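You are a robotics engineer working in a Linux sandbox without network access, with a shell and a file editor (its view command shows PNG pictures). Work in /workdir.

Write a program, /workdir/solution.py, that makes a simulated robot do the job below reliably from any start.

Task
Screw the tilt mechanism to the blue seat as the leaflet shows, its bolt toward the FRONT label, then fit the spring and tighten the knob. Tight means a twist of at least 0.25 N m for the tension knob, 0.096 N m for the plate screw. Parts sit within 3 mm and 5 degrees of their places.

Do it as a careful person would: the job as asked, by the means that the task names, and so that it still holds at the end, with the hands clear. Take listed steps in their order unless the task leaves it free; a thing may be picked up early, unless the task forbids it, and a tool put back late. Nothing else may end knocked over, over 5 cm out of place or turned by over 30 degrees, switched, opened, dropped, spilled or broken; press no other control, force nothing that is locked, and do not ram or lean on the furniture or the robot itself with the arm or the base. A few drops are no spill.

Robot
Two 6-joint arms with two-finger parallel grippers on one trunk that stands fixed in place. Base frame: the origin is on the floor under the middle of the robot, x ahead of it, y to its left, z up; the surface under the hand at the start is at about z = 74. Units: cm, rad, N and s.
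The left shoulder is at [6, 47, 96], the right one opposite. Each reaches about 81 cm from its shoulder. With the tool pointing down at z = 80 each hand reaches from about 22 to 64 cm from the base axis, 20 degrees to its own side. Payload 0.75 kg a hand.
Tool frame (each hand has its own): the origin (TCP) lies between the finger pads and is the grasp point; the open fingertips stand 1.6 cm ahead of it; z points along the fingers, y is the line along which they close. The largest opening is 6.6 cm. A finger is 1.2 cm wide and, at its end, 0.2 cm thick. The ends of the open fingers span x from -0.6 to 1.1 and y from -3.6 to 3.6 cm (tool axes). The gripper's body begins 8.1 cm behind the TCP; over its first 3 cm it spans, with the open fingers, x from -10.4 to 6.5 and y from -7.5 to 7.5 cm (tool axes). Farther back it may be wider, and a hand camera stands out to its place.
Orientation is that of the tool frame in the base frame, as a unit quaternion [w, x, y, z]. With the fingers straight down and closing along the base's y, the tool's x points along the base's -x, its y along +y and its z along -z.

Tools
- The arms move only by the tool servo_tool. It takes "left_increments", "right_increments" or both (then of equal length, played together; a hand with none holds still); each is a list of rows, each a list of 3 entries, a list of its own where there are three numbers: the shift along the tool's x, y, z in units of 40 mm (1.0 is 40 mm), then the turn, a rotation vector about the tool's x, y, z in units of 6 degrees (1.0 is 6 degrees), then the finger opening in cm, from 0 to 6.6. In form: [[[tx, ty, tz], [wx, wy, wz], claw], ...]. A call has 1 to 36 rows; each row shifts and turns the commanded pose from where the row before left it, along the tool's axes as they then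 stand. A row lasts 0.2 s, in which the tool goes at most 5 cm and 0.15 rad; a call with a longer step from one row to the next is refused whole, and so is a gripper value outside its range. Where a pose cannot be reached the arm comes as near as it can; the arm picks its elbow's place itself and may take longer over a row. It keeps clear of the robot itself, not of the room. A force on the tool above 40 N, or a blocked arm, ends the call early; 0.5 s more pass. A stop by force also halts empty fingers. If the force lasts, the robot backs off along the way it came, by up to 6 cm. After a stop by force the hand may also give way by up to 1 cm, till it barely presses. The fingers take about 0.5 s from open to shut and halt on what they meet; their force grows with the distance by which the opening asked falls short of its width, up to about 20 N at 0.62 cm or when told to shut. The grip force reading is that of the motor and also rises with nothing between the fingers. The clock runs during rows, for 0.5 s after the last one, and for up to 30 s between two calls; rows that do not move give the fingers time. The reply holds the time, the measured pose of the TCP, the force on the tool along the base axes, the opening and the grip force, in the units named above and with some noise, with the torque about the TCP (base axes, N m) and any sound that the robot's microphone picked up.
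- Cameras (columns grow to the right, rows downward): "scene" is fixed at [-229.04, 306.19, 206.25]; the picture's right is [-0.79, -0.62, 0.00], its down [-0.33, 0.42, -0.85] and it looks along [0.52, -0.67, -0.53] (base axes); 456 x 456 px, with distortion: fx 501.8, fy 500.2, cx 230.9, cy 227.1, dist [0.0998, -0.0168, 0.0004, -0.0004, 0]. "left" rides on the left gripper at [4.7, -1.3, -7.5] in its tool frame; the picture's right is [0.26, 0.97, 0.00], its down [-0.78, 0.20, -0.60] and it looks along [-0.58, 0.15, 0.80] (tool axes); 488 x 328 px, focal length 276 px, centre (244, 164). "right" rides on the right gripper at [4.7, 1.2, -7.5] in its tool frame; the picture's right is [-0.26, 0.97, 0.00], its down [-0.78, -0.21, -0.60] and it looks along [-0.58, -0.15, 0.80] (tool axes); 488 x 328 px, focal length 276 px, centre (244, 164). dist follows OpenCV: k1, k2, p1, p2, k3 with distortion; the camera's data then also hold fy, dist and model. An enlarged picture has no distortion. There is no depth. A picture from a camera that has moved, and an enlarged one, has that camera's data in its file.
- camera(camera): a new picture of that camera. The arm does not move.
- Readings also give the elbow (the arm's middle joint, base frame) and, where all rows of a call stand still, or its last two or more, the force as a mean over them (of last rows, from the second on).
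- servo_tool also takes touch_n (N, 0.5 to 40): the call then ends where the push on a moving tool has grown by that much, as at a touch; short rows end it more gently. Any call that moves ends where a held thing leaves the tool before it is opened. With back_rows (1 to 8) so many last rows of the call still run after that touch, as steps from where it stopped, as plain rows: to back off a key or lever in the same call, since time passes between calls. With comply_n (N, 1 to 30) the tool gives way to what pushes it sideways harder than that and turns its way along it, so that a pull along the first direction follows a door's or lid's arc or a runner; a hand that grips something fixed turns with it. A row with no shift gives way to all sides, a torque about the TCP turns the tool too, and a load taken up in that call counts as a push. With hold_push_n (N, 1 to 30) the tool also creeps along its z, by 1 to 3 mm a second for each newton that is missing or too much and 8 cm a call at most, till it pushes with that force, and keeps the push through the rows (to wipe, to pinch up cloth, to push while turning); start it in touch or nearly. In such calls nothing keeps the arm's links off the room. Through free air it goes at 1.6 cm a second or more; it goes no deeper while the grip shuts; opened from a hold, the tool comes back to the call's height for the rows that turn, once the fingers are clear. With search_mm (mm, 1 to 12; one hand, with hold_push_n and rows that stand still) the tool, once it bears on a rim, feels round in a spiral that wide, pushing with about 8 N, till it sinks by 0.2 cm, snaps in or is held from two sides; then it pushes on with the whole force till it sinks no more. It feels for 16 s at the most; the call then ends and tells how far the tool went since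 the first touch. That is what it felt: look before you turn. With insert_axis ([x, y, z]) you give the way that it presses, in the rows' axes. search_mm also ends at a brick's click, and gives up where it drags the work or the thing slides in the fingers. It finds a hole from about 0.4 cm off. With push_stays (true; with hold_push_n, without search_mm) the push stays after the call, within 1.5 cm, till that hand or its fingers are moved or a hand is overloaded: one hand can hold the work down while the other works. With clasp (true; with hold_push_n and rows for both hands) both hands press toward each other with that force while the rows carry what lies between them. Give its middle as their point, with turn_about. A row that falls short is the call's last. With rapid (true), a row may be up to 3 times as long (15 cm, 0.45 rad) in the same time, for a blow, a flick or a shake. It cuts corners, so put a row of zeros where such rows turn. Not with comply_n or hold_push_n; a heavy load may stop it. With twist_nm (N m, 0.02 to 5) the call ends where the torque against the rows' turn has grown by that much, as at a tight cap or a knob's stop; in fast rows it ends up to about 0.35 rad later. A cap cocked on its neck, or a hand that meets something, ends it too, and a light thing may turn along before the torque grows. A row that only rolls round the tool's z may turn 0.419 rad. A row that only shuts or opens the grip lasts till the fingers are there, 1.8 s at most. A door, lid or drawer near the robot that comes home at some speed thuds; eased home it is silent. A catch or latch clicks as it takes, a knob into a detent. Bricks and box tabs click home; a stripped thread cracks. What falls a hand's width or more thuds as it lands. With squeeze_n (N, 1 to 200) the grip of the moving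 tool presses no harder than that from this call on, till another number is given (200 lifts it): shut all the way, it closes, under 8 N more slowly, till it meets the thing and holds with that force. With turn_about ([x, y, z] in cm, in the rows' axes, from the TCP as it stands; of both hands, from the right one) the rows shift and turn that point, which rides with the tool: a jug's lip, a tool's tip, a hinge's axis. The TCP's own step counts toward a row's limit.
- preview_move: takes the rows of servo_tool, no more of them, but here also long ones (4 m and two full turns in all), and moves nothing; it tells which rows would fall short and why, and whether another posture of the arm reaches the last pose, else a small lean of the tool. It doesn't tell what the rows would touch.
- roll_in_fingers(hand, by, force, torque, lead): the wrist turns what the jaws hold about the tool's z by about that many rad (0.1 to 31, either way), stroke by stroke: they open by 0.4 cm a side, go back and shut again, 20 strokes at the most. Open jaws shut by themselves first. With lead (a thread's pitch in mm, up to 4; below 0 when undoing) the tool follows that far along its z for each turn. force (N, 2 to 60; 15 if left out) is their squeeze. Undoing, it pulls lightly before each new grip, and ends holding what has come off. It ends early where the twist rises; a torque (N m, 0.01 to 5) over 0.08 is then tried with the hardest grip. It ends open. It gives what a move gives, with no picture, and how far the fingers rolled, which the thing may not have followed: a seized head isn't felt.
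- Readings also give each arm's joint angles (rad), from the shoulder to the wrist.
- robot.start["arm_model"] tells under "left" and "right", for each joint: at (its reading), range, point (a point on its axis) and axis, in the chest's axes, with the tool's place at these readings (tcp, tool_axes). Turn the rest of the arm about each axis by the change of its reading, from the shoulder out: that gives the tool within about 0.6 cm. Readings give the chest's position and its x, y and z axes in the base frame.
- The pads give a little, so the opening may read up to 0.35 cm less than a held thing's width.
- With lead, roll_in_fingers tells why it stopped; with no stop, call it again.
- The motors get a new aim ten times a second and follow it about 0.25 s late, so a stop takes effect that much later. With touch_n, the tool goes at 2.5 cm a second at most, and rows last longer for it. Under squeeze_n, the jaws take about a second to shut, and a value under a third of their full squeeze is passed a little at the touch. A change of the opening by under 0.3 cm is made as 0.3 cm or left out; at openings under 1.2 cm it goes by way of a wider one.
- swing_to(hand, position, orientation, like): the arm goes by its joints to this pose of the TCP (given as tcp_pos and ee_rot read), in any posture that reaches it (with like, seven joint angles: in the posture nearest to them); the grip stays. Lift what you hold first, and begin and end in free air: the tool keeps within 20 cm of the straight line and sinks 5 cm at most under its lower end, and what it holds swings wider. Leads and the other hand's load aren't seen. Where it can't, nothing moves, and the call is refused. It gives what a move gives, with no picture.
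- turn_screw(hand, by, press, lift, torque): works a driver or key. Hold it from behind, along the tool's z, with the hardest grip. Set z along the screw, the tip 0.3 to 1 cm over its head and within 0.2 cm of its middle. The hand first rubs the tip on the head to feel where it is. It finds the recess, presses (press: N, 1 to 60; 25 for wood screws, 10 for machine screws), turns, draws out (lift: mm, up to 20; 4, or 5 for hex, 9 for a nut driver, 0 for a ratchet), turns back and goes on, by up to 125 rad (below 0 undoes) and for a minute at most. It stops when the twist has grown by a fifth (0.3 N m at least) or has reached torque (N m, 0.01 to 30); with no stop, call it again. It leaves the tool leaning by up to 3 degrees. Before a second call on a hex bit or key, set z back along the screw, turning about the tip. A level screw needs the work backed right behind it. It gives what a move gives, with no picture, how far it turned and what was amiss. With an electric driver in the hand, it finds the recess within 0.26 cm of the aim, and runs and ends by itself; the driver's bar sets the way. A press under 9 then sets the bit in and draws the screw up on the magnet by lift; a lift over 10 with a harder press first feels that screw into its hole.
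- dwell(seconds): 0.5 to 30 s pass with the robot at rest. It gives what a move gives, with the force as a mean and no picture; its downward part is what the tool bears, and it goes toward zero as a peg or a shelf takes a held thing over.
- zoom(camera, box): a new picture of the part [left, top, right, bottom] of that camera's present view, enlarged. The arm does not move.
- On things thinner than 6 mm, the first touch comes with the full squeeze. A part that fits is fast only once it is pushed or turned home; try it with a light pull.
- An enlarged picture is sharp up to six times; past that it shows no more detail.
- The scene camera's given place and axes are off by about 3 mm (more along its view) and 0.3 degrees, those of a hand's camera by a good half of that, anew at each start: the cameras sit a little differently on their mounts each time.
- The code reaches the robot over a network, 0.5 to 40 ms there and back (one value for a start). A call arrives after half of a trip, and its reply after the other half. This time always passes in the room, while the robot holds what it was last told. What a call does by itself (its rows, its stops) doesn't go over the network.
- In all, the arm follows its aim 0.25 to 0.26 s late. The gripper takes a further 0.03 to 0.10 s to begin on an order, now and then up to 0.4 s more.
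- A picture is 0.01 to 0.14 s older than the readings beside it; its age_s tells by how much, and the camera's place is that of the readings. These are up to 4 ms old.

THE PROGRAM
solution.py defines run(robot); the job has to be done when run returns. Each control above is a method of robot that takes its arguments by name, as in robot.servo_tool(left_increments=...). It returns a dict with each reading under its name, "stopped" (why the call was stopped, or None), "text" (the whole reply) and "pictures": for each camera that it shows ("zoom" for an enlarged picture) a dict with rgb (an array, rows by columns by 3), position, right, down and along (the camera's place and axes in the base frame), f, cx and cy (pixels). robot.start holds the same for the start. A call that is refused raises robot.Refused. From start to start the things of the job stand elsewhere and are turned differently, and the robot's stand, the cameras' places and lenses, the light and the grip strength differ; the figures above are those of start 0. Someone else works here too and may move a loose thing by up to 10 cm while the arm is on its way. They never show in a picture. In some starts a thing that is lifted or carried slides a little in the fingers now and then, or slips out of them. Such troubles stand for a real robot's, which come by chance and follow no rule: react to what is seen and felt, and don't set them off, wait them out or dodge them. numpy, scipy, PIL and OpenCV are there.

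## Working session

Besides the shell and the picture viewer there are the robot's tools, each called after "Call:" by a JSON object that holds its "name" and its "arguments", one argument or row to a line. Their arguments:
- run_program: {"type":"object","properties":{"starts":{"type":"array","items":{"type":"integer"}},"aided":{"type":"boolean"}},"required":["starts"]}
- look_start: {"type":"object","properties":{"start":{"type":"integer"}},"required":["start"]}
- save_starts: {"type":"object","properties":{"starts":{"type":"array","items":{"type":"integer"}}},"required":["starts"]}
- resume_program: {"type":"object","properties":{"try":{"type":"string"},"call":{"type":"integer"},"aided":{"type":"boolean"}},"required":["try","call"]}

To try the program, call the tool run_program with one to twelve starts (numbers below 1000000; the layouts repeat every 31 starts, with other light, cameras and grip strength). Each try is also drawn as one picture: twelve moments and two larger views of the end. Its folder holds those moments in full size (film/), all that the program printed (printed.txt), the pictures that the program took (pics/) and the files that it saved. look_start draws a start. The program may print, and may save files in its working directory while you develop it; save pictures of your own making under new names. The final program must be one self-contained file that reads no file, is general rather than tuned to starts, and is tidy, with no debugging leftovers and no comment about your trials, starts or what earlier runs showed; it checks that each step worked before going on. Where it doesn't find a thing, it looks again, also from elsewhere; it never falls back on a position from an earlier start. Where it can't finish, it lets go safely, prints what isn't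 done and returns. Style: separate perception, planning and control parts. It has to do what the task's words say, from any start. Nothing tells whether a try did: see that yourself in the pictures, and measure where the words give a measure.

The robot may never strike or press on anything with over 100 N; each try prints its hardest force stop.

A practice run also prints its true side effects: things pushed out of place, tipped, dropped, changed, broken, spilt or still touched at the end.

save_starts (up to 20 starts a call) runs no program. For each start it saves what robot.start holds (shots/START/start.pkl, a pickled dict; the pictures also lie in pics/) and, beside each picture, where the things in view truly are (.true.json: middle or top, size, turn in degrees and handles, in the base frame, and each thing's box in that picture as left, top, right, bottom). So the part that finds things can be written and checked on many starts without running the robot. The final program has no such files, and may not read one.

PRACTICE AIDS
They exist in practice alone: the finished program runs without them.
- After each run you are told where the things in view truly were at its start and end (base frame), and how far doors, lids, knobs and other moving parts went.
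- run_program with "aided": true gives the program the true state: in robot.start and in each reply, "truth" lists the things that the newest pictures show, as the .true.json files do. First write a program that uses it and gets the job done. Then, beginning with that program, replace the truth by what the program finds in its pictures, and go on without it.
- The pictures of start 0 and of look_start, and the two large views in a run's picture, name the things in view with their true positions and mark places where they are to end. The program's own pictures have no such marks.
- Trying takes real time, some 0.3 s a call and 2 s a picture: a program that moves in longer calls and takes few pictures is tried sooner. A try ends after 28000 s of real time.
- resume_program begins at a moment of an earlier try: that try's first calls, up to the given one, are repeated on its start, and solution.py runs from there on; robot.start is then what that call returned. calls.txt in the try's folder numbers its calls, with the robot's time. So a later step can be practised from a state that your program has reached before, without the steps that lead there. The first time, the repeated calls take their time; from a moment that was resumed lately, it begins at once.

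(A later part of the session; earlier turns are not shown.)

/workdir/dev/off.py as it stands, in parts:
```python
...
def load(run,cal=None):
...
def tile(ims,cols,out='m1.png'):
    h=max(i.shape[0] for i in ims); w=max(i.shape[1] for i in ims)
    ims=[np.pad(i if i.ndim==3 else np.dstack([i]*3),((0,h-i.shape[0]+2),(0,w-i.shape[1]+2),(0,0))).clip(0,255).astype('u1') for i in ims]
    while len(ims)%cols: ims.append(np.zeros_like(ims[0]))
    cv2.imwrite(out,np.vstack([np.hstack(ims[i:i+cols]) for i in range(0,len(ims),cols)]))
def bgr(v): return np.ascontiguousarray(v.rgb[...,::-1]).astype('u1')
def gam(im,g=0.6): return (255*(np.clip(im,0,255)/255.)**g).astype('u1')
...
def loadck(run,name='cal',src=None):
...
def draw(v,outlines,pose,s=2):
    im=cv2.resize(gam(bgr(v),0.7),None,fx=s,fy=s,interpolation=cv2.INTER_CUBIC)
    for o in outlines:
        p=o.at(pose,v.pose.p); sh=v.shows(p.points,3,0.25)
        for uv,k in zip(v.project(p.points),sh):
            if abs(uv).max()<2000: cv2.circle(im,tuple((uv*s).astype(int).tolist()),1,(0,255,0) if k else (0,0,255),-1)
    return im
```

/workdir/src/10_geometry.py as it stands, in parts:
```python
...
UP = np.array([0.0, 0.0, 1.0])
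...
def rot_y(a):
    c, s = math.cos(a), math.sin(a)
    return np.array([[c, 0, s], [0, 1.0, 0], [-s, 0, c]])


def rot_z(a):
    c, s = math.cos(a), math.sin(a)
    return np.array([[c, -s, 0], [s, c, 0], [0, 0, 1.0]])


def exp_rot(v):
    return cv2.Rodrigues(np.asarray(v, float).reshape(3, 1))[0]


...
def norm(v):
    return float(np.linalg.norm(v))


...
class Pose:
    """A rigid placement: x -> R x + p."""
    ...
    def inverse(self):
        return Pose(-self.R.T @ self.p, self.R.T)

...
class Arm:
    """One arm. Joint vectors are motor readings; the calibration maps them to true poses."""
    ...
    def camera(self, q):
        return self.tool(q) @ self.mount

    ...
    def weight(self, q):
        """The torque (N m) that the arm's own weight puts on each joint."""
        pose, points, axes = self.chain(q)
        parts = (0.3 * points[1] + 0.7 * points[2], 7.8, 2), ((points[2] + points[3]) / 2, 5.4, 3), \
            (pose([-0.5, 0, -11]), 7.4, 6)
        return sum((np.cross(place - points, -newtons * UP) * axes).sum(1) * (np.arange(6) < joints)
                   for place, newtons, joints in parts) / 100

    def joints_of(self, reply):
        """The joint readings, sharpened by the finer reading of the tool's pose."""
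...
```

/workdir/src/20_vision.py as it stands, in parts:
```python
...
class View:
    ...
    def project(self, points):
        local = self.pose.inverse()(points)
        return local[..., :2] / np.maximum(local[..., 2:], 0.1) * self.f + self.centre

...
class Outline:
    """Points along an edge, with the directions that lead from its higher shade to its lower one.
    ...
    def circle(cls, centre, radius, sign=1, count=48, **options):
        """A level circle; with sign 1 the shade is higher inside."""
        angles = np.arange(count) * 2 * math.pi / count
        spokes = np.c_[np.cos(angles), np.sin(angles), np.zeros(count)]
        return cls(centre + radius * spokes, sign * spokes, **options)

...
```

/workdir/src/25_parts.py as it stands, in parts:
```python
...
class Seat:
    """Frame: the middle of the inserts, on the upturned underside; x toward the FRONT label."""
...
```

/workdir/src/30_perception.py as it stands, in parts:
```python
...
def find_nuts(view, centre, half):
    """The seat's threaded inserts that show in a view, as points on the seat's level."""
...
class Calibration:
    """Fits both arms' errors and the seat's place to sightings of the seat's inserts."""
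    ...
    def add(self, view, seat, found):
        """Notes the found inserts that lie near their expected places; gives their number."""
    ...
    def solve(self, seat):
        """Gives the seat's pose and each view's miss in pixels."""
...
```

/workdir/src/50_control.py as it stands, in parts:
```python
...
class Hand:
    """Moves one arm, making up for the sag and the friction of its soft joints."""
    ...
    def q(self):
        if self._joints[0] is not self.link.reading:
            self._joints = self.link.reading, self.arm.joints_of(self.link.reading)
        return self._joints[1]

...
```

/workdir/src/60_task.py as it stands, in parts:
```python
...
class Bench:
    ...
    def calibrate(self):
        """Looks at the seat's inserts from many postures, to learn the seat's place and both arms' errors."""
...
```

```bash
cd /workdir; grep -v 'shove\|^  [ F]\|Traceback' runs/077_start3/o.txt | cut -c1-190 | sed -n '1,/checkpoint right/p' | grep -v '^#[0-9]* plan' | head -60; python - <<'E'
exec(open('dev/off.py').read())
J,V,L=loadck('runs/077_start3','right')
ks=[k for k in V if L[k][0]=='zoom' and k<897][-8:]
ims=[]
for k in ks:
    v=V[k]; im=gam(bgr(v),0.7)
    for P,c in ((J.seat,(0,255,0)),(J.places[Mechanism],(0,0,255))):
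        for h in P(Seat.HOLES):
            for uv in v.project(Outline.circle(h,0.29 if P is J.seat else 0.367).points+(0 if P is J.seat else 0.28*UP)):
                if abs(uv).max()<2000: cv2.circle(im,tuple(uv.astype(int).tolist()),1,c,-1)
    ims.append(im[44:284,124:364])
print(ks); tile(ims,4)
E
```

```text
#84 REFUSED swing_to it found no way there; nothing moved
#99 [0.36 0.57 0.53 0.62 0.23 0.41 3.02 0.51 0.53 0.62 0.81 2.93 0.26 0.18 0.19 0.12 0.4  0.54 0.32 0.22 0.51 0.38 0.29 0.24] [56.185  4.639 79.8  ]
#100 checkpoint cal call 100 t 117.9 cpu 11
#129 gap 5.58 [ 0.082 -0.016  0.048] [ 0.171 -0.079  0.016]
#135 lies [ 0.135 -0.079 -0.046] 0.018611285937445654
#150 residual [[-0.05, -0.02], [-0.04, -0.03], [0.01, -0.02], [0.08, 0.07]] [ 0.037  0.443 -0.   ] 0.012995778587064022
#150 MISS 0.5678460185587618
#178 pushed left [ 0.409 -0.23  -0.883] [ 0.011 -1.     0.   ] 0.58 of 0.45 [ 0.006 -0.564  0.     0.     0.    -0.011]
#196 residual [[-0.01, -0.05], [-0.02, 0.03], [-0.0, -0.0], [0.03, 0.03]] [ 0.081 -0.222 -0.   ] 0.0023892786295991453
#196 MISS 0.26264166623445656
#220 pushed right [ 0.406  0.235 -0.883] [-0.001  1.     0.   ] 0.18 of 0.16 [-0.     0.177  0.     0.     0.     0.004]
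#243 residual [[0.0, 0.0], [-0.02, 0.03], [0.05, -0.03], [-0.03, -0.01]] [ 0.19   0.033 -0.   ] 0.010027389114783958
#243 MISS 0.31411268576612456
#275 pushed right [ 0.451  0.458 -0.766] [-0.713  0.701  0.   ] 0.12 of 0.13 [-0.073  0.072  0.     0.     0.    -0.006]
#295 residual [[-0.03, 0.1], [0.0, -0.05], [0.03, -0.06], [-0.01, 0.01]] [ 0.188  0.064 -0.   ] 0.009079496710100887
#319 residual [[-0.18, 0.07], [-0.02, -0.03], [0.04, -0.04], [0.15, 0.0]] [0.262 0.11  0.   ] 0.013366071511556221
#346 residual [[-0.01, -0.0], [-0.03, -0.03], [0.0, 0.03], [0.04, 0.0]] [0.098 0.061 0.   ] 0.01063840538427585
#346 MISS 0.25260224469988635
#378 pushed right [ 0.45   0.459 -0.766] [-0.713  0.701  0.   ] 0.12 of 0.15 [-0.072  0.071  0.     0.     0.    -0.006]
#398 residual [[-0.0, 0.05], [-0.06, -0.06], [0.06, 0.01], [0.01, 0.01]] [0.142 0.196 0.   ] 0.010524106188493088
#398 MISS 0.37320288310732397
#419 pushed left [ 0.409 -0.231 -0.883] [ 0.009 -1.     0.   ] 0.26 of 0.26 [ 0.002 -0.249  0.     0.     0.    -0.005]
#435 residual [[-0.03, 0.12], [0.01, -0.06], [0.04, -0.1], [-0.02, 0.03]] [ 0.223 -0.102  0.   ] 0.0006002658198738242
#457 residual [[-0.02, -0.05], [-0.03, 0.02], [0.01, 0.06], [0.04, -0.03]] [ 0.227 -0.038  0.   ] 0.00652021073852338
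#457 MISS 0.30751007204023617
#495 pushed right [ 0.452  0.457 -0.766] [-0.71   0.704  0.   ] 0.32 of 0.22 [-0.186  0.185  0.     0.     0.    -0.015]
#515 residual [[0.02, -0.03], [-0.06, -0.04], [0.01, 0.06], [0.03, 0.01]] [0.153 0.147 0.   ] 0.0038162097339833334
#515 MISS 0.2607996430228371
#544 pushed left [ 0.333 -0.331 -0.883] [-0.706 -0.709  0.   ] 0.11 of 0.13 [-0.069 -0.07   0.     0.     0.     0.004]
#559 residual [[-0.04, 0.12], [-0.01, -0.08], [0.04, -0.05], [0.01, 0.01]] [0.166 0.074 0.   ] 0.0033067168581986106
#582 residual [[0.01, -0.06], [-0.02, -0.01], [-0.02, 0.03], [0.04, 0.04]] [0.16  0.185 0.   ] 0.007454110709427475
#582 MISS 0.338895865202309
#609 pushed left [ 0.408 -0.232 -0.883] [ 0.006 -1.     0.   ] 0.26 of 0.21 [ 0.001 -0.257  0.     0.     0.    -0.005]
#620 residual [[-0.03, -0.03], [0.01, -0.01], [0.02, 0.04]] [ 0.162 -0.195  0.   ] -0.0030867449908817957
#620 MISS 0.2923388800104394
#654 pushed right [ 0.408  0.233 -0.883] [0.005 1.    0.   ] 0.20 of 0.21 [0.001 0.191 0.    0.    0.    0.004]
#674 residual [[0.0, 0.03], [-0.02, -0.03], [0.01, 0.05], [0.0, -0.04]] [0.253 0.019 0.   ] 0.005328360841009072
#674 MISS 0.31491710954668595
#708 pushed left [ 0.333 -0.331 -0.883] [-0.705 -0.71   0.   ] 0.19 of 0.19 [-0.122 -0.122  0.     0.     0.     0.006]
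#725 residual [[-0.02, -0.01], [-0.02, 0.01], [0.02, -0.06], [0.01, 0.06]] [ 0.113 -0.084  0.   ] 0.010378855793458985
#725 MISS 0.2750891753190914
#759 pushed right [ 0.451  0.458 -0.766] [-0.713  0.701  0.   ] 0.12 of 0.14 [-0.072  0.071  0.     0.     0.    -0.006]
#780 residual [[0.0, 0.06], [-0.02, -0.05], [0.03, -0.02], [-0.01, 0.01]] [ 0.116 -0.055  0.   ] 0.01195881096259277
#780 MISS 0.28184294367317525
#810 pushed right [ 0.45   0.459 -0.766] [-0.714  0.7    0.   ] 0.20 of 0.22 [-0.121  0.118  0.     0.     0.    -0.01 ]
#831 residual [[0.01, 0.02], [-0.02, -0.05], [0.01, -0.01], [0.01, 0.04]] [0.056 0.138 0.   ] 0.007455905374138316
#831 MISS 0.23579671424358872
#857 pushed left [ 0.408 -0.232 -0.883] [ 0.006 -1.     0.   ] 0.21 of 0.13 [ 0.001 -0.205  0.     0.     0.    -0.004]
#873 residual [[0.0, 0.02], [-0.05, -0.04], [0.04, -0.02], [0.02, 0.04]] [ 0.121 -0.059  0.   ] 0.004537157689464166
#873 MISS 0.19240928278293226
#874 checkpoint mech call 874 t 896.1 cpu 67
#897 checkpoint right call 897 t 926.2 cpu 72
[821, 824, 827, 831, 864, 867, 870, 873]
```

View /workdir/m1.png

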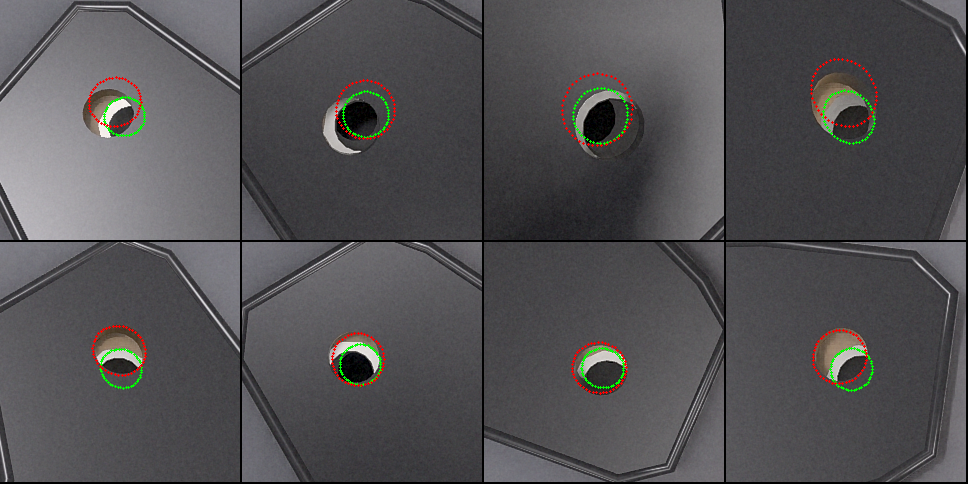

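```bash
cd /workdir; python - <<'E'
exec(open('dev/off.py').read())
J,V,L=loadck('runs/077_start3','cal')
ks=[k for k in V if k<100]
ims=[]
for k in ks:
    v=V[k]; f=find_nuts(v,J.seat.p,18); H=J.seat(Seat.HOLES)
    e=[(int(np.linalg.norm(H-p,axis=1).argmin()),(v.project(p)-v.project(H[np.linalg.norm(H-p,axis=1).argmin()])).round(1).tolist()) for p in f]
    c=np.delete(L[k-2][1].get('like',np.zeros(7)),2)
    if v.arm.name=='left': print(k,v.q.round(2),((c-v.q)*1000).round(),e,v.pic.get('age_s'),(v.q-v.arm.joints_of(L[k-2][2])).round(3)*1000)
    if e and np.abs([x[1] for x in e]).max()>1.5: ims.append(draw(v,[Outline.circle(h,0.92) for h in Seat.HOLES],J.seat,1))
tile(ims,3)
E
```

```text
Traceback (most recent call last):
  File "<stdin>", line 9, in <module>
AttributeError: 'View' object has no attribute 'pic'
```

View /workdir/m1.png

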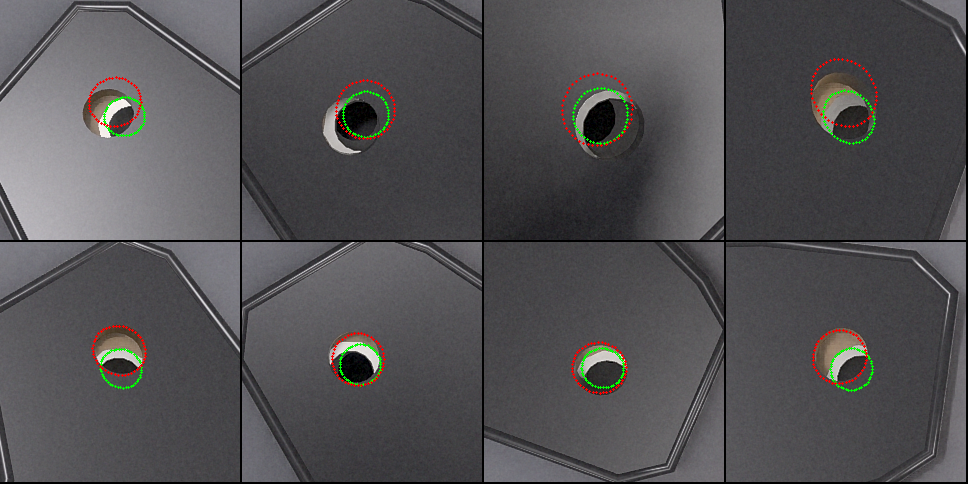

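```bash
cd /workdir; cat > t44.py <<'E'
exec(open('dev/off.py').read())
J,V,L=loadck('runs/'+sys.argv[1],'cal')
n=pickle.load(open('runs/'+sys.argv[1]+'/cal.ck','rb'))[0]
ks=[k for k in V if k<n]
for k in ks:
    v=V[k]; f=find_nuts(v,J.seat.p,18); H=J.seat(Seat.HOLES)
    e=[(int(np.linalg.norm(H-p,axis=1).argmin()),*(v.project(p)-v.project(H[np.linalg.norm(H-p,axis=1).argmin()])).round(1).tolist()) for p in f]
    c=np.delete(L[k-2][1].get('like',np.zeros(7)),2)
    if v.arm.name==sys.argv[2]: print(k,v.q.round(2),((c-v.q)*1000).round(),(v.arm.weight(v.q)).round(2)[[1,2,3,4,5]],e)
E
python t44.py 077_start3 left
```

```text
5 [ 0.86 -0.19  2.05 -0.83  0.68 -1.34] [ -3. -21.   4. -15. -10.   8.] [ 3.36  3.32  0.27  0.22 -0.02] [(1, 0.9, -0.4), (2, 0.8, 0.1), (3, 0.8, -0.0)]
9 [ 1.13  0.41  1.88 -2.27  0.56 -1.86] [ -0.  -5. -12. -18.   0.   6.] [ 6.02  2.83  0.22 -0.51  0.03] [(0, -0.3, -0.1), (1, -0.3, 0.1)]
12 [ 1.31  0.49  1.62 -1.31  0.69 -2.94] [  1.  -7. -13.  -4.   2.  -3.] [ 6.5   2.94  0.37 -0.13  0.03] [(2, 0.0, 0.6), (3, 0.1, 0.4), (0, -0.2, 0.1), (1, -0.2, 0.3)]
16 [ 1.15  0.68  1.34 -0.96  1.2  -0.04] [ -2.  -9. -12.  -4.   3.   5.] [ 7.13  2.83  0.45 -0.12 -0.03] [(1, -0.0, 0.2), (3, -0.3, 0.5), (0, -0.0, 0.3)]
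19 [0.7  0.64 1.13 0.11 1.16 0.02] [  0. -36. -10.   2.  -3.  -0.] [ 7.3   3.15 -0.06  0.18  0.  ] [(2, 0.6, -0.4), (0, 0.6, -0.0)]
22 [ 0.2   0.45  1.37  0.85  1.39 -0.22] [  1. -32.  -0.  12.   3.  -2.] [ 6.35  2.98 -0.48 -0.06  0.03] [(2, -0.0, 0.2), (3, -0.2, -0.0), (0, -0.1, 0.1)]
25 [0.18 0.44 1.62 1.41 1.04 0.72] [ -1. -34.  -0.   9.  -5.   5.] [ 6.25  2.94 -0.48 -0.21  0.02] [(1, -0.2, 0.1), (0, -0.2, -0.4), (3, -0.1, -0.4)]
29 [ 0.72  0.54  1.37 -0.08  0.91  2.67] [  1.  -9. -14.   1.  -4.  -4.] [6.77 3.04 0.06 0.18 0.01] [(2, 0.3, 3.0)]
33 [ 1.13  0.41  1.88  0.87 -0.56  1.29] [  2. -32.   0.  -6.  -6.   2.] [6.02 2.82 0.22 0.51 0.03] [(3, 0.2, -0.5), (0, 0.0, -0.5), (1, 0.1, -0.1)]
37 [ 0.2   0.45  1.37 -2.29 -1.39  2.93] [  0.  -8. -15.   4.  -2.   0.] [ 6.35  2.98 -0.48  0.06  0.03] [(2, 0.5, 0.4), (0, 0.2, 0.2)]
42 [ 0.61  0.65  0.64 -2.89 -1.23 -0.74] [  0.  -7. -18.  -1.   3.  -7.] [ 7.45  3.27 -0.13 -0.36  0.01] [(1, 0.6, 0.2), (0, 0.3, 0.2), (2, 0.6, -0.0)]
46 [ 0.87  1.08  0.44 -2.82 -1.46 -2.66] [ -0. -39.  -1.   3.   3.  -4.] [ 8.51  3.16 -0.19 -0.13  0.01] [(3, -1.3, -0.2), (0, -0.5, -0.8)]
52 [ 0.89  1.05  0.32 -0.19  1.29  2.47] [ -0. -16. -21.   2.  14.  -0.] [8.54 3.25 0.14 0.27 0.02] [(3, -2.6, -2.9), (2, -0.9, -1.2)]
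```

```bash
cd /workdir; cat > t45.py <<'E'
exec(open('dev/off.py').read())
J,V,L=loadck('runs/077_start3','cal')
C=Calibration([J.left.arm,J.right.arm])
ks=[k for k in V if 5<k<100]
for k in ks: C.add(V[k],J.seat,find_nuts(V[k],J.seat.p,18))
print(J.left.arm.values/Arm.SPREAD)
seat=J.seat
for i in range(3):
    seat,e=C.solve(seat); print(e.round(1),seat.p)
print(J.left.arm.values/Arm.SPREAD)
ims=[]
for k in (29,52,46):
    v=V[k]; ims.append(draw(v,[Outline.circle(h,0.92) for h in Seat.HOLES],seat,1))
tile(ims,3)
E
python t45.py
```

```text
[-0.743  1.348 -1.007  0.896  2.035 -0.607  0.148  0.744  1.093  0.147 -0.852  0.052  0.795 -0.282 -0.075  1.499 -0.014]
[0.3 0.6 0.5 1.  0.4 0.5 2.7 0.5 0.7 0.6 1.  3.  0.3 0.2 0.2 0.1 0.4 0.5 0.3 0.3 0.5 0.4 0.3 0.2] [56.163  4.648 79.8  ]
[0.3 0.6 0.5 1.  0.4 0.5 2.7 0.5 0.7 0.6 1.  3.  0.3 0.2 0.2 0.1 0.4 0.5 0.3 0.3 0.5 0.4 0.3 0.2] [56.163  4.648 79.8  ]
[0.3 0.6 0.5 1.  0.4 0.5 2.7 0.5 0.7 0.6 1.  3.  0.3 0.2 0.2 0.1 0.4 0.5 0.3 0.3 0.5 0.4 0.3 0.2] [56.163  4.648 79.8  ]
[-0.739  1.587 -1.043  0.895  2.031 -0.609  0.15   0.834  1.138 -0.083 -0.986  0.133  0.9   -0.414  0.16   1.46  -0.022]
```

View /workdir/m1.png

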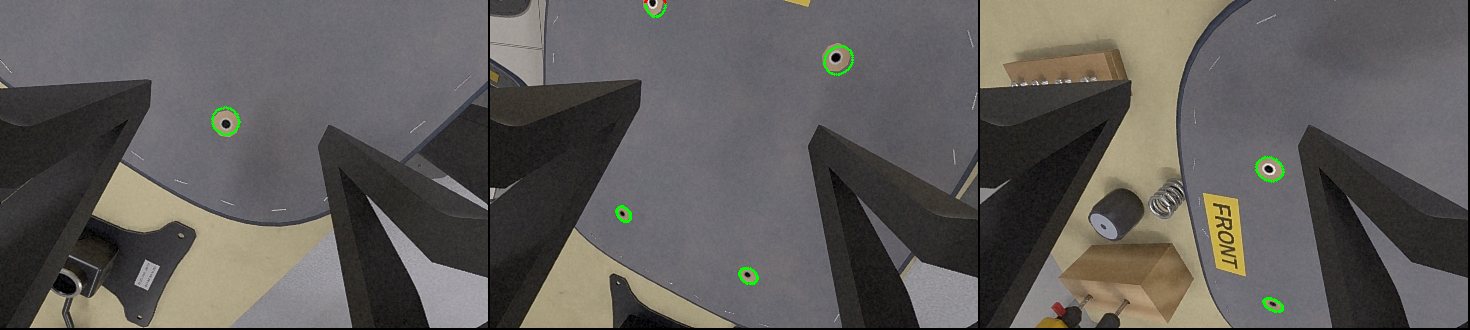

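```bash
cd /workdir; cat > t46.py <<'E'
exec(open('dev/off.py').read())
D={}
for run in sorted(glob.glob('runs/077_*')+glob.glob('runs/064_*')+glob.glob('runs/049_start[48]')):
    J,V,L=loadck(run,'cal'); n=pickle.load(open(run+'/cal.ck','rb'))[0]
    C=Calibration([J.left.arm,J.right.arm])
    for k in [k for k in V if k<n]: C.add(V[k],J.seat,find_nuts(V[k],J.seat.p,18))
    for h in (J.left,J.right):
        S=[(v.q,v.f,v.centre,J.seat(Seat.HOLES)[w],px,h.arm.weight(v.q),np.delete(L[v.i-2][1].get('like',np.zeros(7)),2)-v.q) for v,w,px in C.sightings if v.arm is h.arm]
        D[run[5:],h.name]=(L[0][2]['arm_model'],L[0][2]['chest position'],h.arm.values,S)
    print(run,[k for k in L[0][2]['pictures']['left'] if k!='rgb'],L[0][2]['pictures']['left']['f'])
pickle.dump(D,open('calall.pkl','wb'))
E
python t46.py; cat > t47.py <<'E'
exec(open('dev/off.py').read())
D=pickle.load(open('calall.pkl','rb'))
def fit(key,model):
    am,cp,v0,S=D[key]; arm=Arm(key[1],{'arm_model':am,'chest position':cp})
    n,f=model
    def mis(x):
        arm.calibrate(x[:17]*Arm.SPREAD); out=[]
        for q,fo,c,P,px,tau,lag in S:
            dq,k1,fs=f(x[17:],q,tau,lag)
            l=arm.camera(q+dq).inverse()(P); u=l[:,:2]/l[:,2:]; u=u*(1+k1*(u**2).sum(1,keepdims=True))
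            out.append((u*fo*(1+fs)+c-px).ravel())
        return np.concatenate(out)
    r=least_squares(lambda x:np.r_[mis(x)/0.25,x/1.5],np.r_[v0/Arm.SPREAD,np.zeros(n)],max_nfev=20,ftol=1e-4)
    return np.sqrt((mis(r.x)**2).mean()),r.x[17:]
Z=np.zeros(6)
M={'base':(0,lambda x,q,t,l:(Z,0,0)),
 'flex':(4,lambda x,q,t,l:(np.r_[0,x*[.002,.003,.01,.01],0]*t,0,0)),
 'play':(3,lambda x,q,t,l:(np.r_[0,0,0,x*.005]*np.tanh(t/[1,1,1,.05,.05,.01]),0,0)),
 'gear':(6,lambda x,q,t,l:(x*.005*q,0,0)),
 'ecc':(12,lambda x,q,t,l:(.004*(x[:6]*np.sin(q)+x[6:]*np.cos(q)),0,0)),
 'lag':(6,lambda x,q,t,l:(x*.1*np.clip(l,-.05,.05),0,0)),
 'lens':(2,lambda x,q,t,l:(Z,x[0]*.01,x[1]*.005))}
print(list(M))
for key in D:
    R={m:fit(key,M[m]) for m in M}; print(key,' '.join('%.2f'%R[m][0] for m in M))
E
python t47.py
```

```text
runs/049_start4 ['position', 'right', 'down', 'along', 'f', 'cx', 'cy', 'age_s'] 275.5
runs/049_start8 ['position', 'right', 'down', 'along', 'f', 'cx', 'cy', 'age_s'] 275.5
runs/064_start0 ['position', 'right', 'down', 'along', 'f', 'cx', 'cy', 'age_s'] 275.5
runs/064_start1 ['position', 'right', 'down', 'along', 'f', 'cx', 'cy', 'age_s'] 275.5
runs/064_start2 ['position', 'right', 'down', 'along', 'f', 'cx', 'cy', 'age_s'] 275.5
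runs/064_start3 ['position', 'right', 'down', 'along', 'f', 'cx', 'cy', 'age_s'] 275.5
runs/064_start5 ['position', 'right', 'down', 'along', 'f', 'cx', 'cy', 'age_s'] 275.5
runs/064_start6 ['position', 'right', 'down', 'along', 'f', 'cx', 'cy', 'age_s'] 275.5
runs/077_start1 ['position', 'right', 'down', 'along', 'f', 'cx', 'cy', 'age_s'] 275.5
runs/077_start11 ['position', 'right', 'down', 'along', 'f', 'cx', 'cy', 'age_s'] 275.5
runs/077_start2 ['position', 'right', 'down', 'along', 'f', 'cx', 'cy', 'age_s'] 275.5
runs/077_start20 ['position', 'right', 'down', 'along', 'f', 'cx', 'cy', 'age_s'] 275.5
runs/077_start22 ['position', 'right', 'down', 'along', 'f', 'cx', 'cy', 'age_s'] 275.5
runs/077_start3 ['position', 'right', 'down', 'along', 'f', 'cx', 'cy', 'age_s'] 275.5
['base', 'flex', 'play', 'gear', 'ecc', 'lag', 'lens']
('049_start4', 'left') 0.11 0.09 0.10 0.09 0.08 0.09 0.10
('049_start4', 'right') 0.11 0.10 0.10 0.09 0.08 0.10 0.10
('049_start8', 'left') 0.14 0.13 0.13 0.13 0.11 0.12 0.14
('049_start8', 'right') 0.18 0.15 0.17 0.13 0.09 0.17 0.18
('064_start0', 'left') 0.34 0.28 0.33 0.23 0.21 0.27 0.33
('064_start0', 'right') 0.26 0.23 0.22 0.17 0.14 0.22 0.25
('064_start1', 'left') 0.13 0.11 0.11 0.11 0.10 0.11 0.13
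('064_start1', 'right') 0.26 0.23 0.24 0.23 0.15 0.24 0.26
('064_start2', 'left') 0.23 0.23 0.23 0.17 0.15 0.21 0.23
('064_start2', 'right') 0.15 0.14 0.15 0.13 0.10 0.12 0.15
('064_start3', 'left') 0.52 0.44 0.51 0.38 0.23 0.27 0.51
('064_start3', 'right') 0.19 0.15 0.16 0.16 0.09 0.16 0.19
('064_start5', 'left') 0.13 0.12 0.12 0.12 0.10 0.12 0.13
('064_start5', 'right') 0.13 0.10 0.11 0.10 0.08 0.11 0.13
('064_start6', 'left') 0.12 0.11 0.10 0.10 0.10 0.09 0.12
('064_start6', 'right') 0.21 0.19 0.19 0.18 0.13 0.15 0.20
('077_start1', 'left') 0.11 0.10 0.10 0.10 0.08 0.08 0.11
('077_start1', 'right') 0.37 0.32 0.29 0.33 0.18 0.29 0.37
('077_start11', 'left') 0.17 0.16 0.16 0.13 0.11 0.15 0.15
('077_start11', 'right') 0.23 0.20 0.23 0.17 0.14 0.20 0.23
('077_start2', 'left') 0.19 0.17 0.17 0.16 0.13 0.14 0.18
('077_start2', 'right') 0.08 0.08 0.08 0.08 0.06 0.06 0.08
('077_start20', 'left') 0.13 0.11 0.12 0.10 0.09 0.13 0.13
('077_start20', 'right') 0.10 0.09 0.09 0.10 0.07 0.09 0.10
('077_start22', 'left') 0.09 0.08 0.08 0.08 0.07 0.08 0.09
('077_start22', 'right') 0.13 0.11 0.11 0.11 0.08 0.08 0.12
('077_start3', 'left') 0.69 0.57 0.68 0.48 0.33 0.49 0.69
('077_start3', 'right') 0.20 0.19 0.20 0.16 0.13 0.18 0.20
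```

```bash
cd /workdir; cat > t48.py <<'E'
exec(open('dev/off.py').read())
D=pickle.load(open('calall.pkl','rb'))
def cam(arm,q,tw):
    # tw: 7x6 small screws inserted before each joint (nominal base frame at this posture)
    s=arm.side; q=q+arm.zero
    T=Pose(arm.shoulder)
    def e(k): return Pose(tw[k,:3],exp_rot(tw[k,3:]))
    T=T@e(0)@Pose(R=rot_z(s*q[0]))@e(1)@Pose(R=rot_y(q[1]))@Pose(arm.upper)@e(2)@Pose(R=rot_y(q[2]))@Pose([0,0,30.])@e(3)@Pose(R=rot_z(s*q[3]))@e(4)@Pose(R=rot_y(q[4]))@e(5)@Pose(R=rot_z(s*q[5]))@Pose([0,0,arm.hand])
    return arm.base@T@arm.mount
def feats(q,tau,lag):
    F={}
    fr=lag+Hand.SAG*tau
    for j in range(6):
        for n,v in (('q',q[j]),('sin',math.sin(q[j])),('cos',math.cos(q[j])),('sin2',math.sin(2*q[j])),('cos2',math.cos(2*q[j])),('tau',tau[j]/[1,3,1,.3,.3,.03][j]),('play',np.tanh(tau[j]/[1,1,1,.05,.05,.01][j])),('dir',np.tanh(fr[j]/0.002))):
            d=np.zeros(6); d[j]=0.003*v; F['%s%d'%(n,j+1)]=(d,np.zeros((6,6)))
    for k in range(1,6):
        for i in range(6):
            t=np.zeros((6,6)); t[k,i]=0.1 if i<3 else 0.003; F['geo%d%s'%(k,'xyzabc'[i])]=(np.zeros(6),t)
    return F
def run(keys):
    am,cp,v0,_=D[keys[0]]; arm=Arm(keys[0][1],{'arm_model':am,'chest position':cp})
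    rows=[];b=[]
    for gi,key in enumerate(keys):
      for q,fo,c,P,px,tau,lag in D[key][3]:
        def pr(v,dq,tw):
            arm.calibrate(v); l=cam(arm,q+dq,tw).inverse()(P); return (l[:,:2]/l[:,2:]*fo+c).ravel()
        z=pr(v0,0,np.zeros((6,6))); F=feats(q,tau,lag)
        cols=[(pr(v0+0.1*d,0,np.zeros((6,6)))-z)/0.1 for d in np.diag(Arm.SPREAD)]
        g=np.zeros((len(z),3))
        if gi:
            for i,dP in enumerate((np.array([.3,0,0]),np.array([0,.3,0]),np.cross(UP,P-P.mean(0)*0-np.array([50,0,0]))*.01)):
                arm.calibrate(v0); l=cam(arm,q,np.zeros((6,6))).inverse()(P+dP); g[:,i]=(l[:,:2]/l[:,2:]*fo+c).ravel()-z
        rows.append(np.c_[np.array(cols).T,g,np.array([pr(v0,*F[n])-z for n in F]).T]); b.append(px.ravel()-z)
    A=np.vstack(rows); b=np.concatenate(b); names=list(F); sel=list(range(20))
    def res(sel):
        M=A[:,sel]; x=np.linalg.solve(M.T@M+np.eye(len(sel))*(0.15/2)**2,M.T@b); return np.sqrt(((M@x-b)**2).mean()),x
    out=['%.2f'%res(sel)[0]]
    for _ in range(5):
        k=min((k for k in range(20,A.shape[1]) if k not in sel),key=lambda k:res(sel+[k])[0]); sel.append(k); r,x=res(sel); out.append('%s(%.1f) %.2f'%(names[k-20],x[-1],r))
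    print(keys[0],len(b),out)
for s in '123':
    for h in ('left','right'): run([('064_start'+s,h),('077_start'+s,h)])
for s in ('064_start0','077_start11','064_start6','049_start8'):
    for h in ('left','right'): run([(s,h)])
E
python t48.py
```

```text
('064_start1', 'left') 164 ['0.13', 'geo1a(0.2) 0.12', 'tau2(-0.2) 0.12', 'geo2a(0.1) 0.12', 'dir5(0.0) 0.12', 'dir4(0.0) 0.12']
('064_start1', 'right') 148 ['0.32', 'cos4(0.6) 0.26', 'q6(-0.3) 0.23', 'tau4(-0.5) 0.20', 'geo4x(-0.3) 0.19', 'sin22(-1.0) 0.18']
('064_start2', 'left') 140 ['0.24', 'geo1x(-2.0) 0.21', 'geo4x(-0.2) 0.20', 'tau2(-0.5) 0.18', 'dir1(-0.1) 0.17', 'sin4(-0.1) 0.17']
('064_start2', 'right') 126 ['0.13', 'cos4(-0.1) 0.12', 'dir4(0.1) 0.11', 'geo3z(-0.4) 0.11', 'dir3(0.0) 0.10', 'sin21(-0.3) 0.10']
('064_start3', 'left') 128 ['0.62', 'geo2z(-3.1) 0.54', 'sin23(-1.3) 0.44', 'geo3z(-3.3) 0.37', 'q5(0.7) 0.34', 'geo2c(0.7) 0.32']
('064_start3', 'right') 126 ['0.21', 'dir2(-0.1) 0.19', 'geo1x(-1.9) 0.17', 'cos5(-0.7) 0.16', 'cos6(0.4) 0.15', 'geo3b(0.7) 0.15']
('064_start0', 'left') 66 ['0.34', 'geo2z(-2.0) 0.25', 'sin4(-0.3) 0.23', 'geo3a(-0.5) 0.20', 'dir1(0.2) 0.18', 'geo1x(-1.8) 0.17']
('064_start0', 'right') 62 ['0.26', 'sin4(-0.5) 0.18', 'geo2c(-0.9) 0.16', 'cos25(0.2) 0.15', 'dir4(0.2) 0.13', 'dir5(0.1) 0.13']
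('077_start11', 'left') 66 ['0.17', 'geo1a(0.7) 0.15', 'sin5(0.3) 0.14', 'q6(-0.1) 0.13', 'geo5x(0.3) 0.12', 'geo1y(-0.4) 0.12']
('077_start11', 'right') 54 ['0.23', 'geo2a(-0.4) 0.17', 'cos4(0.2) 0.14', 'tau4(-0.5) 0.12', 'sin4(-0.1) 0.10', 'cos5(0.2) 0.09']
('064_start6', 'left') 78 ['0.12', 'play4(-0.2) 0.10', 'dir3(0.1) 0.09', 'sin1(-0.3) 0.08', 'dir5(-0.1) 0.07', 'dir4(0.1) 0.06']
('064_start6', 'right') 64 ['0.21', 'geo5a(-0.2) 0.14', 'tau3(-0.5) 0.11', 'play4(0.2) 0.10', 'dir6(-0.2) 0.09', 'dir1(0.1) 0.09']
('049_start8', 'left') 70 ['0.14', 'sin24(0.3) 0.12', 'play5(-0.2) 0.11', 'sin6(-0.3) 0.09', 'dir4(0.1) 0.09', 'geo4a(0.1) 0.08']
('049_start8', 'right') 54 ['0.18', 'q4(-0.1) 0.15', 'sin3(-0.9) 0.12', 'geo3x(-0.5) 0.11', 'dir5(0.2) 0.10', 'geo3a(0.3) 0.09']
```

```bash
cd /workdir; cat > t49.py <<'E'
src=open('t48.py').read(); exec(src[:src.index('def run(keys)')])
import os
if not os.path.exists('lin.pkl'):
  LIN={}
  for key,(am,cp,v0,S) in D.items():
    arm=Arm(key[1],{'arm_model':am,'chest position':cp}); rows=[];b=[];g=[]
    for vi,(q,fo,c,P,px,tau,lag) in enumerate(S):
        def pr(v,dq,tw):
            arm.calibrate(v); l=cam(arm,q+dq,tw).inverse()(P); return (l[:,:2]/l[:,2:]*fo+c).ravel()
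        z=pr(v0,0,np.zeros((6,6))); F=feats(q,tau,lag)
        cols=np.array([(pr(v0+0.1*d,0,np.zeros((6,6)))-z)/0.1 for d in np.diag(Arm.SPREAD)]).T
        rows.append(np.c_[cols,np.array([pr(v0,*F[n])-z for n in F]).T]); b.append(px.ravel()-z+cols@(v0/Arm.SPREAD)); g+=[vi]*len(z)
    LIN[key]=(np.vstack(rows),np.concatenate(b),np.array(g))
  pickle.dump((LIN,list(F)),open('lin.pkl','wb'))
LIN,names=pickle.load(open('lin.pkl','rb')); names=['z%d'%i for i in range(1,7)]+['bx','by','bz','ta','tb','mx','my','mz','ma','mb','mc']+names
n=len(names); var=np.r_[np.ones(17)*2,np.ones(n-17)*0.1]; s2=0.1**2
for it in range(400):
    num=np.zeros(n); gam_=np.zeros(n); rs=0; dof=0
    for A,b,g in LIN.values():
        K=A*var@A.T+s2*np.eye(len(b)); Ki=np.linalg.inv(K); al=Ki@b; m=var*(A.T@al)
        gm=var*np.einsum('ij,ij->j',A,Ki@A); num+=m**2; gam_+=gm; rs+=((b-A@m)**2).sum(); dof+=len(b)-gm.sum()
    var=np.maximum(num/np.maximum(gam_,1e-9),1e-8); var[:17]=np.maximum(var[:17],0.3); s2=rs/dof
print('sigma',s2**.5)
print(', '.join('%s %.2f(%.1f)'%(k,v**.5,gm) for k,v,gm in zip(names,var,gam_) if gm>1.0))
def loo(var,s2):
    out=[]
    for A,b,g in LIN.values():
        K=A*var@A.T+s2*np.eye(len(b)); Ki=np.linalg.inv(K); al=Ki@b; e=[]
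        for v in set(g): i=np.where(g==v)[0]; e+=list(np.linalg.solve(Ki[np.ix_(i,i)],al[i]))
        out.append(np.sqrt(np.mean(np.square(e))))
    return np.array(out)
v0=np.r_[np.ones(17)*2.25,np.zeros(n-17)]
print(loo(v0,0.25**2).round(1),loo(v0,0.25**2).mean()); print(loo(var,s2).round(1),loo(var,s2).mean())
pickle.dump((var,s2,names),open('ard.pkl','wb'))
E
python t49.py
```

```text
sigma 0.06736906874643063
z1 0.85(27.8), z2 0.55(23.4), z3 0.55(20.6), z4 0.81(14.3), z5 1.01(28.0), z6 0.80(27.9), bx 0.69(23.5), by 1.22(26.1), bz 0.55(22.7), ta 0.55(24.6), tb 0.61(26.0), mx 0.75(27.9), my 0.55(27.7), mz 0.86(27.5), ma 0.61(26.7), mb 0.80(27.3), sin1 0.38(7.7), sin21 0.33(19.3), cos21 0.18(11.7), dir1 0.09(23.5), cos2 0.66(12.7), sin22 0.52(20.0), dir2 0.05(18.0), q3 0.41(9.9), sin3 1.25(23.1), sin23 0.63(24.4), tau3 0.19(9.1), dir3 0.12(23.6), q4 0.08(16.9), sin4 0.25(21.7), cos4 0.24(23.4), sin24 0.19(16.6), cos24 0.04(3.1), play4 0.13(12.4), dir4 0.14(22.6), q5 0.11(10.4), sin25 0.10(11.1), cos25 0.10(17.3), tau5 0.25(20.9), play5 0.13(15.0), dir5 0.11(21.1), q6 0.04(9.3), sin6 0.13(14.3), cos6 0.14(19.7), sin26 0.17(19.7), cos26 0.08(8.6), tau6 0.19(14.1), play6 0.07(3.5), dir6 0.05(7.5), geo1x 1.09(18.2), geo1y 0.16(3.5), geo1a 0.32(16.0), geo2y 0.16(3.5), geo2z 0.68(20.6), geo2a 0.16(17.9), geo2c 0.20(10.0), geo3x 0.34(7.3), geo3y 0.16(3.5), geo3z 0.15(2.2), geo3a 0.24(18.6), geo3b 0.52(13.8), geo3c 5.92(7.6), geo4x 0.06(16.9), geo4z 0.15(2.2), geo4a 0.06(11.4), geo4c 5.92(7.6), geo5x 0.10(13.5), geo5a 0.16(21.3)
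[0.2 0.2 0.2 0.3 0.7 0.4 0.2 0.4 0.4 0.3 1.2 0.4 0.2 0.3 0.2 0.4 0.2 0.6 0.3 0.4 0.4 0.1 0.3 0.2 0.1 0.2 1.4 0.4] 0.37747904434472707
[0.3 0.5 0.4 0.3 0.5 0.6 0.2 0.6 0.3 0.4 0.6 0.3 0.2 0.2 0.3 0.3 0.2 0.6 0.3 0.3 0.4 0.2 0.2 0.3 0.3 0.3 1.2 0.3] 0.37887474973448404
```

```bash
cd /workdir; cat > t50.py <<'E'
exec(open('dev/off.py').read())
D=pickle.load(open('calall.pkl','rb')); LIN,names=pickle.load(open('lin.pkl','rb'))
def data(keys):
    As=[];bs=[];Q=[];G=[];T=[];LG=[]
    for gi,key in enumerate(keys):
        A,b,g=LIN[key]; S=D[key][3]
        extra=A[:,[6,7,0]]*gi
        As.append(np.c_[A[:,:17],extra]); bs.append(b); Q.append(np.array([S[i][0] for i in g])); G.append(g+100*gi); T.append(np.array([S[i][5] for i in g])); LG.append(np.array([S[i][6] for i in g]))
    return np.vstack(As),np.concatenate(bs),np.vstack(Q),np.concatenate(G),np.vstack([LIN[k][0][:,17:] for k in keys]),np.vstack(T),np.vstack(LG)
def res(M,b):
    x=np.linalg.solve(M.T@M+np.eye(M.shape[1])*(0.15/2)**2,M.T@b); return np.sqrt(((M@x-b)**2).mean()),x
for keys in ([('064_start3','left'),('077_start3','left')],[('064_start1','right'),('077_start1','right')],[('064_start2','left'),('077_start2','left')],[('064_start0','left')]):
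    A,b,Q,G,X,T,LG=data(keys); Jq=A[:,:6]/Arm.SPREAD[:6]*0.003
    print(keys[0],'%.2f'%res(A,b)[0]); M=A
    for step in range(4):
        c=[]
        for j in range(6):
            for k in range(6):
              for n in (np.arange(1,8.1,1) if j==k else (1,)):
                E=np.c_[Jq[:,j]*np.sin(n*Q[:,k]),Jq[:,j]*np.cos(n*Q[:,k])]; r,x=res(np.c_[M,E],b); c.append((r,j+1,k+1,n,np.hypot(*x[-2:])*3,E))
        c.sort(key=lambda t:t[0]); print('   ',[('%.2f j%d q%d n%d %.1fmrad'%t[:5]) for t in c[:3]]); M=np.c_[M,c[0][5]]
    geo=[i for i,n in enumerate(names) if n.startswith('geo')]
    print('    geo all %.2f'%res(np.c_[A,X[:,geo]],b)[0], 'ecc %.2f'%res(np.c_[A,Jq*np.sin(Q),Jq*np.cos(Q)],b)[0],'ecc2 %.2f'%res(np.c_[A,Jq*np.sin(2*Q),Jq*np.cos(2*Q)],b)[0],'ecc12 %.2f'%res(np.c_[A,Jq*np.sin(Q),Jq*np.cos(Q),Jq*np.sin(2*Q),Jq*np.cos(2*Q)],b)[0],'ecc+geo %.2f'%res(np.c_[A,Jq*np.sin(Q),Jq*np.cos(Q),X[:,geo]],b)[0])
E
python t50.py
```

```text
('064_start3', 'left') 0.62
    ['0.47 j5 q5 n8 3.7mrad', '0.47 j5 q3 n1 11.5mrad', '0.47 j5 q2 n1 22.5mrad']
    ['0.38 j5 q2 n1 16.9mrad', '0.41 j3 q3 n2 2.4mrad', '0.41 j3 q3 n3 1.6mrad']
    ['0.32 j4 q4 n8 2.3mrad', '0.33 j4 q4 n1 2.0mrad', '0.34 j4 q4 n6 2.5mrad']
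    ['0.27 j3 q1 n1 10.2mrad', '0.28 j2 q1 n1 13.1mrad', '0.28 j3 q3 n4 1.3mrad']
    geo all 0.37 ecc 0.32 ecc2 0.35 ecc12 0.27 ecc+geo 0.22
('064_start1', 'right') 0.32
    ['0.25 j1 q5 n1 0.8mrad', '0.26 j4 q4 n1 1.7mrad', '0.27 j4 q6 n1 2.0mrad']
    ['0.18 j5 q2 n1 19.0mrad', '0.18 j1 q4 n1 1.6mrad', '0.21 j5 q1 n1 22.3mrad']
    ['0.16 j1 q4 n1 1.0mrad', '0.17 j3 q6 n1 0.4mrad', '0.17 j4 q4 n2 1.1mrad']
    ['0.15 j4 q4 n2 1.1mrad', '0.15 j5 q4 n1 1.6mrad', '0.15 j3 q6 n1 0.4mrad']
    geo all 0.24 ecc 0.19 ecc2 0.24 ecc12 0.14 ecc+geo 0.13
('064_start2', 'left') 0.24
    ['0.21 j1 q1 n1 3.0mrad', '0.22 j1 q1 n2 1.5mrad', '0.22 j5 q5 n8 0.8mrad']
    ['0.19 j1 q4 n1 0.6mrad', '0.19 j1 q6 n1 0.4mrad', '0.19 j3 q4 n1 0.6mrad']
    ['0.16 j2 q2 n4 1.0mrad', '0.17 j2 q2 n5 0.9mrad', '0.17 j2 q2 n3 1.3mrad']
    ['0.15 j5 q5 n8 0.5mrad', '0.15 j6 q6 n4 0.9mrad', '0.15 j3 q2 n1 12.7mrad']
    geo all 0.15 ecc 0.17 ecc2 0.18 ecc12 0.14 ecc+geo 0.12
('064_start0', 'left') 0.34
    ['0.29 j1 q1 n3 1.9mrad', '0.29 j1 q1 n2 2.5mrad', '0.29 j4 q4 n5 1.4mrad']
    ['0.24 j4 q4 n5 1.2mrad', '0.24 j4 q4 n3 1.0mrad', '0.26 j2 q2 n3 1.8mrad']
    ['0.17 j2 q2 n3 2.4mrad', '0.17 j2 q2 n4 2.2mrad', '0.17 j2 q2 n2 3.2mrad']
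    ['0.14 j5 q5 n3 1.1mrad', '0.14 j5 q4 n1 1.6mrad', '0.14 j5 q3 n1 3.4mrad']
    geo all 0.15 ecc 0.21 ecc2 0.22 ecc12 0.12 ecc+geo 0.09
```

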